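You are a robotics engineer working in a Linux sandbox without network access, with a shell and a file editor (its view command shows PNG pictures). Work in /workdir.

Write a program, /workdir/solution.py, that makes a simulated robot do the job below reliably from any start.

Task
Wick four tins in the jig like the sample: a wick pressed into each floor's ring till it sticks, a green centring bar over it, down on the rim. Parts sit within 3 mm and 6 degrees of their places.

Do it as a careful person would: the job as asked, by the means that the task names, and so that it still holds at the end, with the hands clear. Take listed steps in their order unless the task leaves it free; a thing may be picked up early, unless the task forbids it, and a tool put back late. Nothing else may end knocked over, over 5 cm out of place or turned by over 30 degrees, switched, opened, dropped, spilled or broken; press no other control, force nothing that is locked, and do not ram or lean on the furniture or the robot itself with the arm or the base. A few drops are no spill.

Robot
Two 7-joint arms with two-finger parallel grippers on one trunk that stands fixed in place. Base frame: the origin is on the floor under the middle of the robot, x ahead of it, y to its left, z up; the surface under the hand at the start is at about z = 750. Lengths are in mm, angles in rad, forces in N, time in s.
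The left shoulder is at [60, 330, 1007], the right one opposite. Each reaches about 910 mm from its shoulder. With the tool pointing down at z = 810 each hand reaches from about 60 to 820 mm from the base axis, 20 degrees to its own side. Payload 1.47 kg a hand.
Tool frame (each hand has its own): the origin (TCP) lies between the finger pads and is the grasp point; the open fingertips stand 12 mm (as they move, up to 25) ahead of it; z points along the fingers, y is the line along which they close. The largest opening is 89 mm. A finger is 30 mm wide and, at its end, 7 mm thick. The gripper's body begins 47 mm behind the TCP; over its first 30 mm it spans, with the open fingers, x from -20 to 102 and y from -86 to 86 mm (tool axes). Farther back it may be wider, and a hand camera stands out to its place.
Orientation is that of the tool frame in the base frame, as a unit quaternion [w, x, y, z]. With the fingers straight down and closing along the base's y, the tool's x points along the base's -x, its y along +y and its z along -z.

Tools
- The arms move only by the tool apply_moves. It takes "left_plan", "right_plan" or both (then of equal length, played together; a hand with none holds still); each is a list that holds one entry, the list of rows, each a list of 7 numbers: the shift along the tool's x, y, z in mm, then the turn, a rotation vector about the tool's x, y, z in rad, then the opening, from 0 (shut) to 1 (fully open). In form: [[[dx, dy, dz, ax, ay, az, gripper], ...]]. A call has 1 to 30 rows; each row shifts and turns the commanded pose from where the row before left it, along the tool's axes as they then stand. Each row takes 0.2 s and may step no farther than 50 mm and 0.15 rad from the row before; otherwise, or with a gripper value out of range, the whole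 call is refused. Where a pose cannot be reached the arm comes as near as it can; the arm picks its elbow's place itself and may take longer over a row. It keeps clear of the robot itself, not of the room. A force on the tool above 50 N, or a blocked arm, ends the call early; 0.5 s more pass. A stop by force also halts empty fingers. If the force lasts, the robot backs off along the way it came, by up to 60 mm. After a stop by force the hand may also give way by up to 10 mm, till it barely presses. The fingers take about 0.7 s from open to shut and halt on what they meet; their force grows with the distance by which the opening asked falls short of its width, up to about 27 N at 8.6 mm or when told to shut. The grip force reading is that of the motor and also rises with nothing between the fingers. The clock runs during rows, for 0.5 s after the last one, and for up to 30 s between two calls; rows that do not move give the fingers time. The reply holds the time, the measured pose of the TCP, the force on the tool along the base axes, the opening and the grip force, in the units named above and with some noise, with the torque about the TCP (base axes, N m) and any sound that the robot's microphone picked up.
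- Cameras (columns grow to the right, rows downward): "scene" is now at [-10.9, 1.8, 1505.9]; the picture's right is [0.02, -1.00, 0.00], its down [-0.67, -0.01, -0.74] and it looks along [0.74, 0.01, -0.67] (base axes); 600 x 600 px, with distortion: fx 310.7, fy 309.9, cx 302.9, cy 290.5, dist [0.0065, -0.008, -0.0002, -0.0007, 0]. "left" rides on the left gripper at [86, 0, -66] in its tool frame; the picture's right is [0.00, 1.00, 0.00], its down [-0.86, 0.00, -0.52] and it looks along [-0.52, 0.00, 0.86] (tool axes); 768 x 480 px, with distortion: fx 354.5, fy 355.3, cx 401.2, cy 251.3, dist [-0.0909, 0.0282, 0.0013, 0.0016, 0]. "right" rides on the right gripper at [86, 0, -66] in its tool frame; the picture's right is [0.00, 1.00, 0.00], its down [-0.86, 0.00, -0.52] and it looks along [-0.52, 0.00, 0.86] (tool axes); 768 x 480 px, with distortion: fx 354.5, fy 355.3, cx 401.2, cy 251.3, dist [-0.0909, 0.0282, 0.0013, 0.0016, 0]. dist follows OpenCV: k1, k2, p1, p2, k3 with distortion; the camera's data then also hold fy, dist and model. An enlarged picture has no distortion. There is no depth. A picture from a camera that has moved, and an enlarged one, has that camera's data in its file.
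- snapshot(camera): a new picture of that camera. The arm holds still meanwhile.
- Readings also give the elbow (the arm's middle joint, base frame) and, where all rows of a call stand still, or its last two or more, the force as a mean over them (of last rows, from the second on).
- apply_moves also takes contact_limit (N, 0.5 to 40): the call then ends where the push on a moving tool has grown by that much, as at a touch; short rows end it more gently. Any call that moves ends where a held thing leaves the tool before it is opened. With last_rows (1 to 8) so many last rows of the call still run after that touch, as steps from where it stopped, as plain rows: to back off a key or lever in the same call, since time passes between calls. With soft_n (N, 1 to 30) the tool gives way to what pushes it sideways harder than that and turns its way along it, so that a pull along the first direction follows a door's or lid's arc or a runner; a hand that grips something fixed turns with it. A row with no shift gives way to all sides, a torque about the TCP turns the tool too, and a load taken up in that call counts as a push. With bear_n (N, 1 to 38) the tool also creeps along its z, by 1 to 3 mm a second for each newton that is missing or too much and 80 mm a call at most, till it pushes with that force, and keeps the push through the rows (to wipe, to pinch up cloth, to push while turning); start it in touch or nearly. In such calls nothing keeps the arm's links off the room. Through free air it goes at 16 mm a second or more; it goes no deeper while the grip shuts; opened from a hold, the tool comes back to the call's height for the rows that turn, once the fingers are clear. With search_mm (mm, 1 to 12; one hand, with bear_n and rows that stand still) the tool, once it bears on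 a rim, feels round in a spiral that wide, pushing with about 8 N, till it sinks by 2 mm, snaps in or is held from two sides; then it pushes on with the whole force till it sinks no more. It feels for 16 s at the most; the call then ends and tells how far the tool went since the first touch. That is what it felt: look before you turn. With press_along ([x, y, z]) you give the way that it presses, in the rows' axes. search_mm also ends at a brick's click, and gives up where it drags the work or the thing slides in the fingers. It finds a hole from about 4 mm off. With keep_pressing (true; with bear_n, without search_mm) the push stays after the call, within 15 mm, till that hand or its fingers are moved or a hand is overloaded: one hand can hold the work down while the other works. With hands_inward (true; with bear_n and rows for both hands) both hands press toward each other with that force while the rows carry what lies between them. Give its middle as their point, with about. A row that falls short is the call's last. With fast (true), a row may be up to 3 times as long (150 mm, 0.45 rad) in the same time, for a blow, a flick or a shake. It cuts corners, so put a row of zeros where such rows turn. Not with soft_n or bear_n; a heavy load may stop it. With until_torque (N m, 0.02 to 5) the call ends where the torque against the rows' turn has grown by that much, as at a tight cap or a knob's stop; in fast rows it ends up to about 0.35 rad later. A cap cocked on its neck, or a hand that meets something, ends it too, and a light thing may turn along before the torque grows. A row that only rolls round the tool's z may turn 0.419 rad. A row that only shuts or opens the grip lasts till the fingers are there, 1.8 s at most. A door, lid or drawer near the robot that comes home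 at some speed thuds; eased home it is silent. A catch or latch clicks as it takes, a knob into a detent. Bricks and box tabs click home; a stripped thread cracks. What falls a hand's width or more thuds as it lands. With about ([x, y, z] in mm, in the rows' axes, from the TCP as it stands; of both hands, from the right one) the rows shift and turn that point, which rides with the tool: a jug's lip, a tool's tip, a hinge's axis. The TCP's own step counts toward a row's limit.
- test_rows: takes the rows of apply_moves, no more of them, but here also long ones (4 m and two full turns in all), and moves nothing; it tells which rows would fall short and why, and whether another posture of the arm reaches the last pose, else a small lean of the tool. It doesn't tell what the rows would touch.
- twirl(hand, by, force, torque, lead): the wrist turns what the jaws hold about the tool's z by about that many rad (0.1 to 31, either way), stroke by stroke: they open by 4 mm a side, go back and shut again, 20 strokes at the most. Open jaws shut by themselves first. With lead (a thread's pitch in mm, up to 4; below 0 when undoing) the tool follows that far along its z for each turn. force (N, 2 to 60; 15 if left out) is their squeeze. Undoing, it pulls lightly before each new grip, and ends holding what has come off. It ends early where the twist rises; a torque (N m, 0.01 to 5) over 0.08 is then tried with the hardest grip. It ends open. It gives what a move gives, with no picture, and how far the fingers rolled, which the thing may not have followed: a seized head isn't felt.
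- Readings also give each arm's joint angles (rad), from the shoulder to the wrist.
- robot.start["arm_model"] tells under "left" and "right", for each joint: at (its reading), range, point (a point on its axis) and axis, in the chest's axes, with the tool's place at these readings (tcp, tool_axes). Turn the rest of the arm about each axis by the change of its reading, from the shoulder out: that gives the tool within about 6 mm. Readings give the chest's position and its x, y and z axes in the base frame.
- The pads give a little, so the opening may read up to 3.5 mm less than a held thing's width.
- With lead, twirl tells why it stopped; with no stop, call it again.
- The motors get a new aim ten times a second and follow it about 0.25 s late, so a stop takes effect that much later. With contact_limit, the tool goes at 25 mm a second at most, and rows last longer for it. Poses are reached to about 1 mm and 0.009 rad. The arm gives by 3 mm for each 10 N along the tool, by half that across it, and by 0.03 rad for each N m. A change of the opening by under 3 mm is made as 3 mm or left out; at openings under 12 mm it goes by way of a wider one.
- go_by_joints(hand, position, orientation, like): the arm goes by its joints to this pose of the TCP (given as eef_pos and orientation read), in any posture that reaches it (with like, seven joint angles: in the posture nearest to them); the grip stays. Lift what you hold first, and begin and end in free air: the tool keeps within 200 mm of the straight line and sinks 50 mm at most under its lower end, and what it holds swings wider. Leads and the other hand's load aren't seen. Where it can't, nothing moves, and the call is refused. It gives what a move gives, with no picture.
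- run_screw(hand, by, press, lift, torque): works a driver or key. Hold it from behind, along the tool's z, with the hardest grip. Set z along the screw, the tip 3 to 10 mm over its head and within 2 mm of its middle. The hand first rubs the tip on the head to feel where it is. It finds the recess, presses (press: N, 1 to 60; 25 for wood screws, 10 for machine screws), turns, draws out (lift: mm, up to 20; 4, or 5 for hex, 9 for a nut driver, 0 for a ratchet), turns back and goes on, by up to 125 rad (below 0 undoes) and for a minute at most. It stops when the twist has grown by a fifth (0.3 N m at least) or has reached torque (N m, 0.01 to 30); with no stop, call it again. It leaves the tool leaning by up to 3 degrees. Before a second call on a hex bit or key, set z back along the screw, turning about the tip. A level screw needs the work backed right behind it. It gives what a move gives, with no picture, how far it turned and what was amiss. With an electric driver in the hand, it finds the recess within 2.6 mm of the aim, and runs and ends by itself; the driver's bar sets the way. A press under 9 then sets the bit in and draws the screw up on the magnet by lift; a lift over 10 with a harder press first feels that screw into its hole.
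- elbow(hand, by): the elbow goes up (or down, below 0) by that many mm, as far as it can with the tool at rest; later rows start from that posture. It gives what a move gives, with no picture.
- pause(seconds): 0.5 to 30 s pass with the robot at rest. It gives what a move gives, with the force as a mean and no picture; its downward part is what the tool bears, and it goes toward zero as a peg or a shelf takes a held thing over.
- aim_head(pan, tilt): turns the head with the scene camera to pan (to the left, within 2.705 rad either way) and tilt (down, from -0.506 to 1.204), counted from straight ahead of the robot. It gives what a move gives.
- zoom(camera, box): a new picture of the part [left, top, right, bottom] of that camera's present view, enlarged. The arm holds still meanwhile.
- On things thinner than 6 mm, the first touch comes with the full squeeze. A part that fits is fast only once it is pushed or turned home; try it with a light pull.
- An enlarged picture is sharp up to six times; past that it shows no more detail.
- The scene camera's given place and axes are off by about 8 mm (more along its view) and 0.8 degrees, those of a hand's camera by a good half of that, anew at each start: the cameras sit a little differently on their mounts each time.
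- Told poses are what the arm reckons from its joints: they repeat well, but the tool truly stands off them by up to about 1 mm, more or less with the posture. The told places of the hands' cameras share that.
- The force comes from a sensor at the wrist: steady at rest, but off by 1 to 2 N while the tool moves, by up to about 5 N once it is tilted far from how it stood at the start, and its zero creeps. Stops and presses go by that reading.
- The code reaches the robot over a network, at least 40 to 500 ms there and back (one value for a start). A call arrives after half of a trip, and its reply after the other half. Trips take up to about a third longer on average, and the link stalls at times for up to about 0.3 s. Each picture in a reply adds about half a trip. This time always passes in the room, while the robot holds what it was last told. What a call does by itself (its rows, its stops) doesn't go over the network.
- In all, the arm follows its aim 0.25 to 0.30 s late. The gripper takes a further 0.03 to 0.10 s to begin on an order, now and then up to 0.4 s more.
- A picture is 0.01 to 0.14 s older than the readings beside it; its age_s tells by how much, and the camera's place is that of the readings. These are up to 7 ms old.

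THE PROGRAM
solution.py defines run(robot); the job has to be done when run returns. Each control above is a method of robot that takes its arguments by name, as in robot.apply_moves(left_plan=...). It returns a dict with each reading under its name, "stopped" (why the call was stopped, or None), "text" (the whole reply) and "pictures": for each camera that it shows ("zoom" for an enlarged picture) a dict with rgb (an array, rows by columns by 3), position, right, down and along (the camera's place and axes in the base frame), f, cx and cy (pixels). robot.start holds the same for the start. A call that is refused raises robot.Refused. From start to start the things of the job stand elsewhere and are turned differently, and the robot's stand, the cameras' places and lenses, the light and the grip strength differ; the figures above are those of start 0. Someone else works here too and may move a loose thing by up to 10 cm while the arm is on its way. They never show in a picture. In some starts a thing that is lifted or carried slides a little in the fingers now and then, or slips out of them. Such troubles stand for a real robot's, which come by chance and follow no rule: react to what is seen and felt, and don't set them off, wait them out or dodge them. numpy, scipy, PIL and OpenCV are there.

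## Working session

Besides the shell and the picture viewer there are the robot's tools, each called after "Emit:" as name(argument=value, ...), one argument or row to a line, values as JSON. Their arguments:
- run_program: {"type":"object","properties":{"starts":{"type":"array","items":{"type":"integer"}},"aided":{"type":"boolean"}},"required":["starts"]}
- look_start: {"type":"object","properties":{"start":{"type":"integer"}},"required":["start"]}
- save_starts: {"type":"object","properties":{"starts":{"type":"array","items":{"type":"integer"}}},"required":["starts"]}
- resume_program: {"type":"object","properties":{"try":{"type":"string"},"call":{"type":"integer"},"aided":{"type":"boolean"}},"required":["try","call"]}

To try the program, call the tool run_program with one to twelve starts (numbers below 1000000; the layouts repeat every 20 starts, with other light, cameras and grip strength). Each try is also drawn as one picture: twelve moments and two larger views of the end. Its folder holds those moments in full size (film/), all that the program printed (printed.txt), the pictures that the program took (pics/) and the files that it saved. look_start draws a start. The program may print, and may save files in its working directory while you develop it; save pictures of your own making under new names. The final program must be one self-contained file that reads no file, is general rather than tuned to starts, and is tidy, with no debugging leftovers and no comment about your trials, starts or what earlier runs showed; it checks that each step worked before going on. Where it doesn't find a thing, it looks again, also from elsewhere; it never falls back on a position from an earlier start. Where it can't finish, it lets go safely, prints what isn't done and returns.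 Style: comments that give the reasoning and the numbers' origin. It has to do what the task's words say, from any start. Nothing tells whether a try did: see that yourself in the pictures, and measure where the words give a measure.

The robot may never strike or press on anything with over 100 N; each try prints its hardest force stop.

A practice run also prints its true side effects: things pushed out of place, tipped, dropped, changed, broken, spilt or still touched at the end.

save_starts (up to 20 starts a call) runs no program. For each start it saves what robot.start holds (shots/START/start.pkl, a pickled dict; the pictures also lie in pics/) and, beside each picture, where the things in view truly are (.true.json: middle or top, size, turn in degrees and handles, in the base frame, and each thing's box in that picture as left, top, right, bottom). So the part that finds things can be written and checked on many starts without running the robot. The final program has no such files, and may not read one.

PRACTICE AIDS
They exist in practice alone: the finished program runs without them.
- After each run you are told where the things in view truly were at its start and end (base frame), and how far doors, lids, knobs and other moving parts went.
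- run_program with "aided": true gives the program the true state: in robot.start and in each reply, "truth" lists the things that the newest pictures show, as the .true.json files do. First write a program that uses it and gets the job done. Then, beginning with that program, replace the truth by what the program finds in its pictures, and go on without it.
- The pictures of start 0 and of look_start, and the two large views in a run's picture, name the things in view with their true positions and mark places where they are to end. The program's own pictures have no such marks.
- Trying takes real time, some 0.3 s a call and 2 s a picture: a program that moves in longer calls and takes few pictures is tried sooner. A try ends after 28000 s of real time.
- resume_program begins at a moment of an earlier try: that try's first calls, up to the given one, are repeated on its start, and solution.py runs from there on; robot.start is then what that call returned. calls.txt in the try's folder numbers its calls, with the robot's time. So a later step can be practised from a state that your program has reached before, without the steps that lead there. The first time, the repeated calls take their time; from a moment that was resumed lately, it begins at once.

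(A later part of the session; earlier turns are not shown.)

```bash
cd /workdir && cat dev/debug.py dev/h.py dev/data.py
```

```text
# ===== dev layer =====
import json as _json, time as _time, traceback as _tb
_log = open('log.txt', 'w'); _meta = open('meta.jsonl', 'w')
np.set_printoptions(precision=1, suppress=True, linewidth=250)
STATE = dict(t=0, truth=[], tag='', job=None, seen={})
NAMES = {'tin': 'candle tin', 'wick': 'tabbed wick', 'bar': 'centring bar'}
def LOG(*a): _log.write(' '.join(map(str, a)) + '\n'); _log.flush()
def true_near(kind, p):
    l = [t for t in STATE['truth'] if t['name'] == NAMES[kind.name]]
    return min(l, key=lambda t: np.linalg.norm(np.array(t['centre']) - p)) if l else None
def versus(kind, pose):
    c = pose(UP * {'tin': 21, 'wick': 38, 'bar': 8}[kind.name]); t = true_near(kind, c)
    return f"[{kind.name} {pose.p} tilt {np.degrees(pose.tilt):.1f}" + (f" err {c - t['centre']} truetilt {t['tilt']}]" if t else "]")
class Spy:
    def __init__(s, r): s.r = r; s.start = r.start; s.Refused = r.Refused; s.n = 0
    def __getattr__(s, name):
        def call(**k):
            rep = getattr(s.r, name)(**k); s.n += 1
            STATE['t'] = rep.get('t', STATE['t']); STATE['truth'] = rep.get('truth') or STATE['truth']; STATE['n'] = s.n
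            if name == 'apply_moves':
                side = 'left' if 'left_plan' in k else 'right'
                LOG(f"    #{s.n} {side[0]} t={rep['t']} n={len(k[side+'_plan'][0])} at={rep[side+'_eef_pos']} F={rep[side+'_force']} op={rep[side+'_opening']} J={np.round(rep[side+'_joint angles'],1)}",
                    {a: b for a, b in k.items() if a in ('bear_n', 'contact_limit')} or '', (rep['stopped'] or '')[:90], *[l[:200] for l in rep['text'].split('\n') if 'reach' in l or 'sound' in l or 'hear' in l])
            return rep
        return call
_look = Arm.look
def look(self, points=None):
    v = _look(self, points); q = Rotation.from_matrix(self.pose.R).as_quat()
    job = STATE['job']
    _meta.write(_json.dumps(dict(tag=STATE['tag'], n=STATE['n'], t=STATE['t'], side=self.side, p=self.pose.p.tolist(), q=[q[3], *q[:3]], opening=self.opening, fix=self.fix.tolist(),
                                 jig=job.jig and [*job.jig.p, job.jig.yaw], hold=job.hold and [*job.hold.p, *rotvec(job.hold.R)], truth=STATE['truth'])) + '\n'); _meta.flush()
    LOG(f"    #{STATE['n']} PIC {STATE['tag']}")
    return v
Arm.look = look
_fit = fit
def fit(*a, **k):
    r = _fit(*a, **k); STATE['fit'] = f"x={np.array2string(r[0], precision=2)} sup={r[1]:.2f}"; return r
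def _wrap(name, after=None):
    f = getattr(Job, name)
    def g(self, *a, **k):
        STATE['job'] = self; old = STATE['tag']; STATE['tag'] = name + ''.join(' ' + x.kind.name for x in a if isinstance(x, Part)) + ''.join(' ' + x for x in a if isinstance(x, str))
        tag = STATE['tag']; t0 = _time.process_time()
        try: r = f(self, *a, **k)
        except Mishap as m:
            LOG(f"!! {tag}: {m}", STATE.get('fit')); raise
        finally: STATE['tag'] = old
        LOG(f"{tag} ({_time.process_time() - t0:.1f}s):", after(self, r, *a) if after else '')
        return r
    setattr(Job, name, g)
def _held(j): return versus(j.held.kind, j.arm.pose * j.hold)
_wrap('find_and_calibrate', lambda j, r: f"{j.jig.p} yaw {j.jig.yaw:.3f} fix {j.left.fix[:3]} {j.left.fix[3:]*1e3} {STATE['fit'][-8:]}")
_wrap('take_stock', lambda j, r: '\n  loose ' + '\n        '.join(versus(p.kind, p.pose) for p in j.loose) + '\n  seated ' + '\n         '.join(' '.join(versus(p.kind, p.pose) for p in k.parts.values()) for k in j.pockets))
_wrap('measure', lambda j, r, p, w: versus(p.kind, p.pose) + ' ' + STATE['fit'])
_wrap('check_hold', lambda j, r: _held(j) + ' ' + STATE['fit'])
_wrap('choose_grasp', lambda j, r, p, g: r and f"{r.p} turn {j.arm.turn_of(r):.2f} lean {yaw_and_lean(r.R)[1]:.2f}")
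_wrap('rim_rise', lambda j, r, t: f"{STATE['fit']} {versus(TIN, t.pose.moved(r))}")
_wrap('find_tab', lambda j, r: _held(j) + ' ' + STATE['fit'])
_wrap('lower', lambda j, r, f, *a: f"over {r:.1f} {_held(j)} {STATE['fit']}")
def _pressed(j, r, pocket, force, roll=0):
    STATE['presses'] = STATE.get('presses', '') + str(j.pockets.index(pocket) + 1)
    now = j.arm.pose * j.hold
    return f"F {force} roll {roll} over {now.p - pocket.place_of(WICK).p} tilt {(j.arm.pose.R.T @ at(now.R[:, 2], 0))[:2] * 1e3} " + versus(WICK, now)
_wrap('press_in', _pressed)
_wrap('hand_for', lambda j, r, f, *a: f"{f} {r.p}")
for _n in ('set_tin', 'set_wick', 'set_bar', 'shift', 'free_hand', 'put_down'): _wrap(_n)

def truth_parts(self, views):
    """Stands in for the finders."""
    seen = {}
    for m in [_json.loads(l) for l in open('meta.jsonl')][-len(views):]:
        for t in m['truth']: seen[t['name'], tuple(t.get('centre', ()))] = t
    out = []; off = self.jig.p - 11 * UP - [c for n, c in seen if n == 'wicking jig'][0]
    for kind, h in ((TIN, 21), (WICK, 38), (BAR, 8)):
        for (n, c), t in seen.items():
            if n == NAMES[kind.name] and t['tilt'] < 3:
                out.append(Part(kind, Pose(np.array(c) - h * UP + off, rot(np.radians(t['yaw']) * UP))))
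    return out

def post_mortem(job):
    """Pulls at each wick above its bar: does the tin come up?"""
    res = ''
    for pocket in job.pockets:
        if BAR not in pocket.parts or WICK not in pocket.parts: res += '?'; continue
        w, b, arm = pocket.parts[WICK], pocket.parts[BAR], job.left
        tool = arm.posed(at(w.pose.p, job.table + 15 + 58 + 25), 1.9); arm.grip = .2
        job.travel(tool.moved(15 * UP)); STATE['tag'] = 'pm'; arm.settle(tool); arm.jaws(0.)
        z0 = job.rim_rise(pocket.parts[TIN])[2]; arm.rise(4, 2.); z1 = job.rim_rise(pocket.parts[TIN])[2]
        res += 'S' if z1 - z0 > 2 else '-'
        arm.rise(-3.5, 1.); arm.jaws(.2); arm.rise(30)
    return res

def run(robot):
    job = Job(Spy(robot)); STATE['job'] = job
    if USE_TRUTH: Job.find_parts = truth_parts
    try:
        job.work(); job.report()
        print('presses', STATE.get('presses'), 't', STATE['t'], 'cpu', round(_time.process_time()))
        if POST: print('bonds', post_mortem(job))
    except Exception:
        print(_tb.format_exc()[-900:]); LOG(_tb.format_exc())
import os; os.chdir('/tmp')
for f in ('p1_head','p3_view','p4_find'): exec(open(f'/workdir/src/{f}.py').read())
exec(open('/workdir/dev/data.py').read())
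import time,pickle
np.set_printoptions(precision=2,suppress=True,linewidth=200)
def V(m,fix=np.zeros(6)): return View(load(m['file']),Pose(m['p'],m['R']),m['opening'],fix)
def shot(s):
    d=pickle.load(open(f'/workdir/shots/{s}/start.pkl','rb')); vs=[]; th={}
    for side in('left','right'):
        w,x,y,z=d[side+'_orientation']
        vs.append(View(d['pictures'][side],Pose(d[side+'_eef_pos'],Rotation.from_quat([x,y,z,w]).as_matrix()),88.8,np.zeros(6)))
    for f in glob.glob(f'/workdir/shots/{s}/pics/*.true.json'):
        for t in json.load(open(f))['things']: th[(t['name'],tuple(t.get('centre',())))]=t
    return vs,list(th.values())
NAMES={TIN:'candle tin',WICK:'tabbed wick',BAR:'centring bar'}
def W(m): return V(m,np.array(m['fix']))
def tpose(m,kind,p=None):
    t=near(m,NAMES[kind],m['p'] if p is None else p); j=[x for x in m['truth'] if x['name']=='wicking jig']
    off=np.array(m['jig'][:3])-j[0]['centre']-11*UP if j and m.get('jig') else np.array([0,0,m['jig'][2]-772])
    return Pose(np.array(t['centre'])-{TIN:21,WICK:38,BAR:8}[kind]*UP+off,rot(UP*np.radians(t['yaw'])))
def show(view,outline,pose,reach=1.,k=1):
    im=np.ascontiguousarray(view.told['rgb'][:,:,::-1]).copy()
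    e=outline(pose.inverse()(view.origin)); uv,_,w,seen=find_edges(view,pose,e,reach)
    for u in view.project(pose(e.points)): cv2.circle(im,tuple(np.clip(u,-1e4,1e4).round().astype(int)),1,(0,255,0),-1)
    for u,x in zip(uv,w):
        if x>.2: cv2.circle(im,tuple(u.round().astype(int)),2,(255,0,255),-1)
    return im
import json,glob,sys,numpy as np,cv2
from scipy.spatial.transform import Rotation
def load(path):
    d=json.load(open(path+'.json'))
    for k in ('position','right','down','along','dist'):
        if k in d: d[k]=np.array(d[k],float)
    d['rgb']=cv2.imread(path+'.png')[:,:,::-1].copy()
    return d
def records(run):
    fs=sorted([f[:-4] for f in glob.glob(f'/workdir/runs/{run}/pics/*.png') if not f.split('/')[-1].startswith('000') and 'scene' not in f],key=lambda f:int(f.split('/')[-1].split('_')[0]))
    ms=[json.loads(l) for l in open(f'/workdir/runs/{run}/meta.jsonl')]
    for m,f in zip(ms,fs):
        m['file']=f; w,x,y,z=m['q']; m['R']=Rotation.from_quat([x,y,z,w]).as_matrix(); m['p']=np.array(m['p'])
    return ms
def near(m,name,p):
    l=[t for t in m['truth'] if t['name']==name]
    return min(l,key=lambda t:np.hypot(t['centre'][0]-p[0],t['centre'][1]-p[1])) if l else None
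def draw(view,outline=None,found=None,k=1):
    im=np.ascontiguousarray(view.rgb[:,:,::-1]).copy()
    if k!=1: im=cv2.resize(im,None,fx=k,fy=k,interpolation=cv2.INTER_CUBIC)
    cs,_=cv2.findContours(cv2.resize(1-view.clear,None,fx=k,fy=k,interpolation=0),cv2.RETR_LIST,cv2.CHAIN_APPROX_NONE); cv2.drawContours(im,cs,-1,(255,128,0),1)
    if outline is not None:
        for u in view.project(outline[0]): cv2.circle(im,tuple(np.clip((u+.5)*k-.5,-1e4,1e4).round().astype(int)),1,(0,255,0),-1)
    if found is not None:
        for u,w in zip(found[0],found[2]):
            if w>.2: cv2.circle(im,tuple(((u+.5)*k-.5).round().astype(int)),1,(255,0,255),-1)
    return im
def sheet(ims,n,name='a',w=None):
    w=w or min(768,1728//n); h=int(w*ims[0].shape[0]/ims[0].shape[1])
    ims=[cv2.resize(i,(w,h),interpolation=cv2.INTER_AREA) for i in ims]; ims+=[ims[0]*0]*(-len(ims)%n)
    cv2.imwrite(f'/workdir/pics/{name}.png',np.vstack([np.hstack(ims[i:i+n]) for i in range(0,len(ims),n)]))
```

View /workdir/start0/pics/000_left.png

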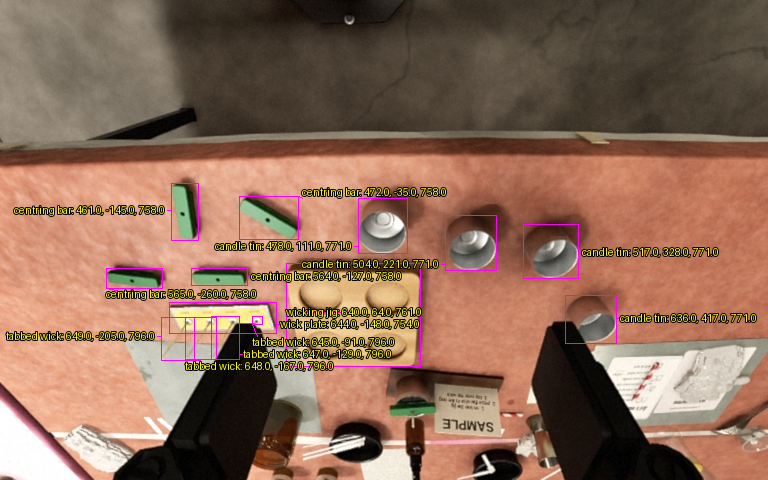

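```bash
cd /workdir && ls runs | tail -30 && cat runs/033_start9/printed.txt && grep -v "^    #" runs/033_start9/log.txt | cut -c1-220 | tail -120
```

```text
010_start19
011_start19
012_start19
013_start19
014_start19
015_start39
015_start59
016_start10
016_start59
017_start59
018_start59
019_start59
020_start59
021_start59
022_start59
023_start59
024_start59
025_start59
026_start59
027_start59
028_start19
029_start19
030_start19
031_start19
032_start10
032_start19
032_start2
033_start10
033_start4
033_start9
Looking again, since the bar is not between the fingers.
Looking again, since the bar does not go over its wick.
All four tins are wicked.
presses 1122234 t 537.8 cpu 7
bonds ----
choose_grasp bar (0.0s): None
choose_grasp bar (0.0s): None
choose_grasp bar (0.0s): None
choose_grasp bar (0.0s): None
choose_grasp bar (0.0s): None
choose_grasp bar (0.0s): None
choose_grasp bar (0.0s): None
choose_grasp bar (0.0s): None
choose_grasp bar (0.0s): None
choose_grasp bar (0.0s): None
choose_grasp bar (0.0s): [ 595.8 -128.3  783. ] turn 1.29 lean 0.00
measure bar where it was (0.0s): [bar [ 597.8 -128.1  749. ] tilt 0.0 err [ 1.8  0.9 -1. ] truetilt 0] x=[1.96 0.12 0.01] sup=1.00
!! measure bar between the fingers: the bar is not between the fingers x=[ 1.17 -0.85 -0.01] sup=0.02
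!! shift bar: the bar is not between the fingers x=[ 1.17 -0.85 -0.01] sup=0.02
!! set_bar: the bar is not between the fingers x=[ 1.17 -0.85 -0.01] sup=0.02
free_hand (0.0s): 
take_stock (0.2s): 
  loose [bar [584.8 -65.3 749. ] tilt 0.0 err [-0.2  0.7 -1. ] truetilt 0]
        [bar [ 525.8 -154.3  749. ] tilt 0.0 err [-0.2  0.7 -1. ] truetilt 0]
        [bar [ 659.8 -195.3  749. ] tilt 0.0 err [-0.2  0.7 -1. ] truetilt 0]
  seated [tin [621.8 187.7 761. ] tilt 0.0 err [-0.2  0.7 -1. ] truetilt 0] [wick [622.8 187.7 764. ] tilt 0.0 err [-0.2  0.7 -1. ] truetilt 0] [bar [621.8 188.7 797. ] tilt 0.0 err [-0.2  0.7 -1. ] truetilt 0]
         [tin [528.8 202.7 761. ] tilt 0.0 err [-0.2  0.7 -1. ] truetilt 0] [wick [528.8 202.7 764. ] tilt 0.0 err [-0.2  0.7 -1. ] truetilt 0]
         [tin [607.8  93.7 761. ] tilt 0.0 err [-0.2  0.7 -1. ] truetilt 0] [wick [607.8  93.7 764. ] tilt 0.0 err [-0.2  0.7 -1. ] truetilt 0]
         [tin [513.8 107.7 761. ] tilt 0.0 err [-0.2  0.7 -1. ] truetilt 0] [wick [513.8 107.7 764. ] tilt 0.0 err [-0.2  0.7 -1. ] truetilt 0]
choose_grasp bar (0.0s): [584.8 -65.3 783. ] turn 2.81 lean 0.00
measure bar where it was (0.0s): [bar [585.  -64.7 749. ] tilt 0.0 err [ 0.   1.3 -1. ] truetilt 0] x=[0.25 0.51 0.01] sup=1.00
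measure bar between the fingers (0.0s): [bar [584.7 -64.9 749. ] tilt 0.0 err [-0.3  1.1 -1. ] truetilt 0] x=[-0.29 -0.14  0.  ] sup=0.94
check_hold (0.0s): [bar [528.6 202.9 846.1] tilt 0.0 err [ 0.6  0.9 -0.9] truetilt 0] x=[ 0.37  0.29 -0.31  0.01] sup=0.85
hand_for (0.0s): [528.8 202.7 846. ] [528.8 202.7 879.7]
lower (0.0s): over 0.8 [bar [528.6 202.8 822.8] tilt 0.2 err [ 0.6  0.8 -1.2] truetilt 0] x=[ 0.37  0.29 -0.31  0.01] sup=0.85
lower (0.0s): over 0.3 [bar [529.  202.9 806.3] tilt 0.2 err [ 0.   0.9 -0.7] truetilt 0] x=[ 0.37  0.29 -0.31  0.01] sup=0.85
hand_for (0.0s): [528.4 203.9 806. ] [528.4 203.8 839.7]
lower (0.0s): over 1.2 [bar [528.5 204.2 797.2] tilt 0.0 err [ 0.5  1.2 -0.8] truetilt 0] x=[-0.37  1.14 -0.  ] sup=0.80
measure bar in its place (0.0s): [bar [527.9 203.9 797. ] tilt 0.0 err [-0.1  0.9 -1. ] truetilt 0] x=[-0.64 -0.24  0.  ] sup=0.87
set_bar (0.2s): 
choose_grasp bar (0.0s): [ 525.8 -154.3  783. ] turn 2.76 lean 0.00
measure bar where it was (0.0s): [bar [ 526.3 -154.9  749. ] tilt 0.0 err [ 0.3  0.1 -1. ] truetilt 0] x=[ 0.55 -0.68  0.  ] sup=0.93
measure bar between the fingers (0.0s): [bar [ 526.  -154.7  749. ] tilt 0.0 err [-0.   0.3 -1. ] truetilt 0] x=[-0.36  0.27 -0.  ] sup=0.93
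check_hold (0.0s): [bar [608.2  93.4 846.6] tilt 0.1 err [ 0.2  1.4 -0.4] truetilt 0] x=[ 0.44  0.29 -0.13 -0.  ] sup=0.78
hand_for (0.0s): [607.8  93.7 846. ] [607.7  93.2 879.9]
lower (0.0s): over 0.3 [bar [607.6  93.7 822.3] tilt 0.2 err [ 0.7  1.7 -0.7] truetilt 0] x=[ 0.44  0.29 -0.13 -0.  ] sup=0.78
lower (0.0s): over 0.0 [bar [608.   93.8 806. ] tilt 0.2 err [ 0.1  1.8 -1. ] truetilt 0] x=[ 0.44  0.29 -0.13 -0.  ] sup=0.78
hand_for (0.0s): [607.5  95.3 806. ] [607.4  94.7 839.9]
lower (0.0s): over 1.2 [bar [607.7  95.  797.2] tilt 0.1 err [ 0.7  1.  -0.8] truetilt 0] x=[-0.31  1.51 -0.  ] sup=0.89
measure bar in its place (0.0s): [bar [607.   94.7 797. ] tilt 0.0 err [ 0.   0.7 -1. ] truetilt 0] x=[-0.69 -0.29  0.  ] sup=0.88
set_bar (0.2s): 
choose_grasp bar (0.0s): None
choose_grasp bar (0.0s): None
choose_grasp bar (0.0s): None
choose_grasp bar (0.0s): None
choose_grasp bar (0.0s): None
choose_grasp bar (0.0s): None
choose_grasp bar (0.0s): None
choose_grasp bar (0.0s): None
choose_grasp bar (0.0s): None
choose_grasp bar (0.0s): None
choose_grasp bar (0.0s): None
choose_grasp bar (0.0s): None
choose_grasp bar (0.0s): None
choose_grasp bar (0.0s): None
choose_grasp bar (0.0s): None
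choose_grasp bar (0.0s): None
choose_grasp bar (0.0s): None
choose_grasp bar (0.0s): None
choose_grasp bar (0.0s): None
choose_grasp bar (0.0s): None
choose_grasp bar (0.0s): None
choose_grasp bar (0.0s): [ 659.8 -195.3  783. ] turn 3.22 lean 0.00
measure bar where it was (0.0s): [bar [ 659.2 -195.9  749. ] tilt 0.0 err [-0.8  0.1 -1. ] truetilt 0] x=[-0.6  -0.66 -0.  ] sup=0.77
measure bar between the fingers (0.0s): [bar [ 658.6 -195.9  749. ] tilt 0.0 err [-1.4  0.1 -1. ] truetilt 0] x=[-0.57 -0.01 -0.  ] sup=0.76
check_hold (0.1s): [bar [538.3 -68.8 760.8] tilt 20.4 err [ 3.9 -6.3 -4.7] truetilt 0] x=[ 1.75 -0.    0.98  0.  ] sup=0.39
hand_for (0.0s): [533.8 -61.7 763. ] [535.6 -65.  801.8]
lower (0.0s): over 0.4 [bar [534.2 -62.1 753.4] tilt 0.2 err [ 2.2 -4.1 -6.6] truetilt 21] x=[ 1.75 -0.    0.98  0.  ] sup=0.39
lower (0.0s): over 3.5 [bar [534.5 -62.1 751.5] tilt 0.1 err [ 2.4 -4.1 -6.5] truetilt 21] x=[ 1.75 -0.    0.98  0.  ] sup=0.39
put_down (0.2s): 
shift bar (0.6s): 
choose_grasp bar (0.0s): [534.5 -62.1 783. ] turn 2.77 lean -0.00
measure bar where it was (0.0s): [bar [534.3 -61.5 749. ] tilt 0.0 err [ 4.3 -7.5 -1. ] truetilt 0] x=[-0.13  0.6   0.  ] sup=0.62
measure bar between the fingers (0.0s): [bar [533.8 -61.7 749. ] tilt 0.0 err [ 3.8 -7.7 -1. ] truetilt 0] x=[-0.53 -0.22  0.  ] sup=0.63
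check_hold (0.1s): [bar [513.6 110.5 846.4] tilt 9.2 err [-0.6 -6.8 -0.7] truetilt 0] x=[-0.04  0.13 -0.02  0.  ] sup=0.07
hand_for (0.0s): [513.8 107.7 846. ] [514.3 110.3 878. ]
lower (0.0s): over 17.6 [bar [514.4 107.1 839.5] tilt 0.2 err [-0.6 -6.9  0.5] truetilt 9] x=[-0.04  0.13 -0.02  0.  ] sup=0.07
!! set_bar: the bar does not go over its wick x=[-0.04  0.13 -0.02  0.  ] sup=0.07
check_hold (0.1s): [bar [550.2 -26.5 762.3] tilt 0.2 err [-3.8 -4.4  0.3] truetilt 9] x=[ 0.02 -0.03 -0.05  0.  ] sup=0.14
hand_for (0.0s): [550.  -26.7 763. ] [551.7 -24.6 795. ]
lower (0.0s): over 1.5 [bar [550.3 -26.5 754.4] tilt 0.2 err [-3.7 -5.5  0.4] truetilt 9] x=[ 0.02 -0.03 -0.05  0.  ] sup=0.14
lower (0.0s): over 6.5 [bar [550.4 -26.5 754.4] tilt 0.2 err [-3.6 -5.5  0.4] truetilt 9] x=[ 0.02 -0.03 -0.05  0.  ] sup=0.14
put_down (0.2s): 
free_hand (0.2s): 
take_stock (0.1s): 
  loose [bar [553.8 -22.3 749. ] tilt 0.0 err [-0.2  0.7 -1. ] truetilt 0]
  seated [tin [621.8 187.7 761. ] tilt 0.0 err [-0.2  0.7 -1. ] truetilt 0] [wick [622.8 187.7 764. ] tilt 0.0 err [-0.2  0.7 -1. ] truetilt 0] [bar [621.8 188.7 797. ] tilt 0.0 err [-0.2  0.7 -1. ] truetilt 0]
         [tin [528.8 203.7 761. ] tilt 0.0 err [-0.2  0.7 -1. ] truetilt 0] [wick [528.8 203.7 764. ] tilt 0.0 err [-0.2  0.7 -1. ] truetilt 0] [bar [527.8 203.7 797. ] tilt 0.0 err [-0.2  0.7 -1. ] truetilt 0]
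         [tin [607.8  94.7 761. ] tilt 0.0 err [-0.2  0.7 -1. ] truetilt 0] [wick [607.8  94.7 764. ] tilt 0.0 err [-0.2  0.7 -1. ] truetilt 0] [bar [606.8  94.7 797. ] tilt 0.0 err [-0.2  0.7 -1. ] truetilt 0]
         [tin [513.8 107.7 761. ] tilt 0.0 err [-0.2  0.7 -1. ] truetilt 0] [wick [513.8 107.7 764. ] tilt 0.0 err [-0.2  0.7 -1. ] truetilt 0]
choose_grasp bar (0.0s): [553.8 -22.3 783. ] turn 1.56 lean 0.00
measure bar where it was (0.0s): [bar [554.8 -20.2 749. ] tilt 0.0 err [ 0.8  2.8 -1. ] truetilt 0] x=[0.99 2.1  0.  ] sup=0.65
measure bar between the fingers (0.0s): [bar [553.6 -21.6 749. ] tilt 0.0 err [-0.4  1.4 -1. ] truetilt 0] x=[-1.22 -1.47 -0.01] sup=0.77
check_hold (0.0s): [bar [513.4 107.8 846.2] tilt 0.2 err [ 0.4  0.8 -0.8] truetilt 0] x=[ 0.13  0.01 -0.73  0.01] sup=0.97
hand_for (0.0s): [513.8 107.7 846. ] [513.8 108.1 879.6]
lower (0.0s): over 0.1 [bar [514.1 108.7 822.1] tilt 0.3 err [ 0.1  0.7 -0.9] truetilt 0] x=[ 0.13  0.01 -0.73  0.01] sup=0.97
lower (0.0s): over 0.3 [bar [514.  108.4 806.3] tilt 0.3 err [-0.   0.4 -0.7] truetilt 0] x=[ 0.13  0.01 -0.73  0.01] sup=0.97
hand_for (0.0s): [513.8 109.3 806. ] [513.9 109.6 839.6]
lower (0.0s): over 1.2 [bar [514.2 109.6 797.2] tilt 0.1 err [ 0.2  0.6 -0.8] truetilt 0] x=[0.03 1.55 0.  ] sup=0.79
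measure bar in its place (0.0s): [bar [513.8 110.2 797. ] tilt 0.0 err [-0.2  1.2 -1. ] truetilt 0] x=[-0.4   0.6   0.01] sup=0.86
set_bar (0.2s): 
take_stock (0.2s): 
  loose 
  seated [tin [621.8 187.7 761. ] tilt 0.0 err [-0.2  0.7 -1. ] truetilt 0] [wick [622.8 187.7 764. ] tilt 0.0 err [-0.2  0.7 -1. ] truetilt 0] [bar [621.8 188.7 797. ] tilt 0.0 err [-0.2  0.7 -1. ] truetilt 0]
         [tin [528.8 203.7 761. ] tilt 0.0 err [-0.2  0.7 -1. ] truetilt 0] [wick [528.8 203.7 764. ] tilt 0.0 err [-0.2  0.7 -1. ] truetilt 0] [bar [527.8 203.7 797. ] tilt 0.0 err [-0.2  0.7 -1. ] truetilt 0]
         [tin [607.8  94.7 761. ] tilt 0.0 err [-0.2  0.7 -1. ] truetilt 0] [wick [607.8  94.7 764. ] tilt 0.0 err [-0.2  0.7 -1. ] truetilt 0] [bar [606.8  94.7 797. ] tilt 0.0 err [-0.2  0.7 -1. ] truetilt 0]
         [tin [513.8 109.7 761. ] tilt 0.0 err [-0.2  0.7 -1. ] truetilt 0] [wick [513.8 108.7 764. ] tilt 0.0 err [-0.2  0.7 -1. ] truetilt 0] [bar [513.8 109.7 797. ] tilt 0.0 err [-0.2  0.7 -1. ] truetilt 0]
rim_rise tin (0.0s): x=[ 0.1   1.4  -0.35] sup=0.80 [tin [621.9 189.1 760.6] tilt 0.0 err [-0.1  2.1 -1.4] truetilt 0]
rim_rise tin (0.0s): x=[ 0.06  1.37 -0.61] sup=0.81 [tin [621.8 189.1 760.4] tilt 0.0 err [-0.2  2.1 -1.6] truetilt 0]
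rim_rise tin (0.0s): x=[-0.44  0.46 -0.17] sup=0.73 [tin [528.4 204.2 760.8] tilt 0.0 err [-0.6  1.2 -1.2] truetilt 0]
rim_rise tin (0.0s): x=[-0.54  0.64 -0.29] sup=0.74 [tin [528.3 204.4 760.7] tilt 0.0 err [-0.7  1.4 -1.3] truetilt 0]
rim_rise tin (0.0s): x=[-0.44  1.   -0.55] sup=0.84 [tin [607.3  95.7 760.4] tilt 0.0 err [-0.7  1.7 -1.6] truetilt 0]
rim_rise tin (0.0s): x=[-0.36  1.03  0.03] sup=0.83 [tin [607.4  95.8 761. ] tilt 0.0 err [-0.6  1.8 -1. ] truetilt 0]
rim_rise tin (0.0s): x=[-0.09  0.32 -0.02] sup=0.75 [tin [513.7 110.1 761. ] tilt 0.0 err [-0.3  1.1 -1. ] truetilt 0]
rim_rise tin (0.0s): x=[-0.19  0.49 -0.13] sup=0.76 [tin [513.6 110.2 760.8] tilt 0.0 err [-0.4  1.2 -1.2] truetilt 0]
```

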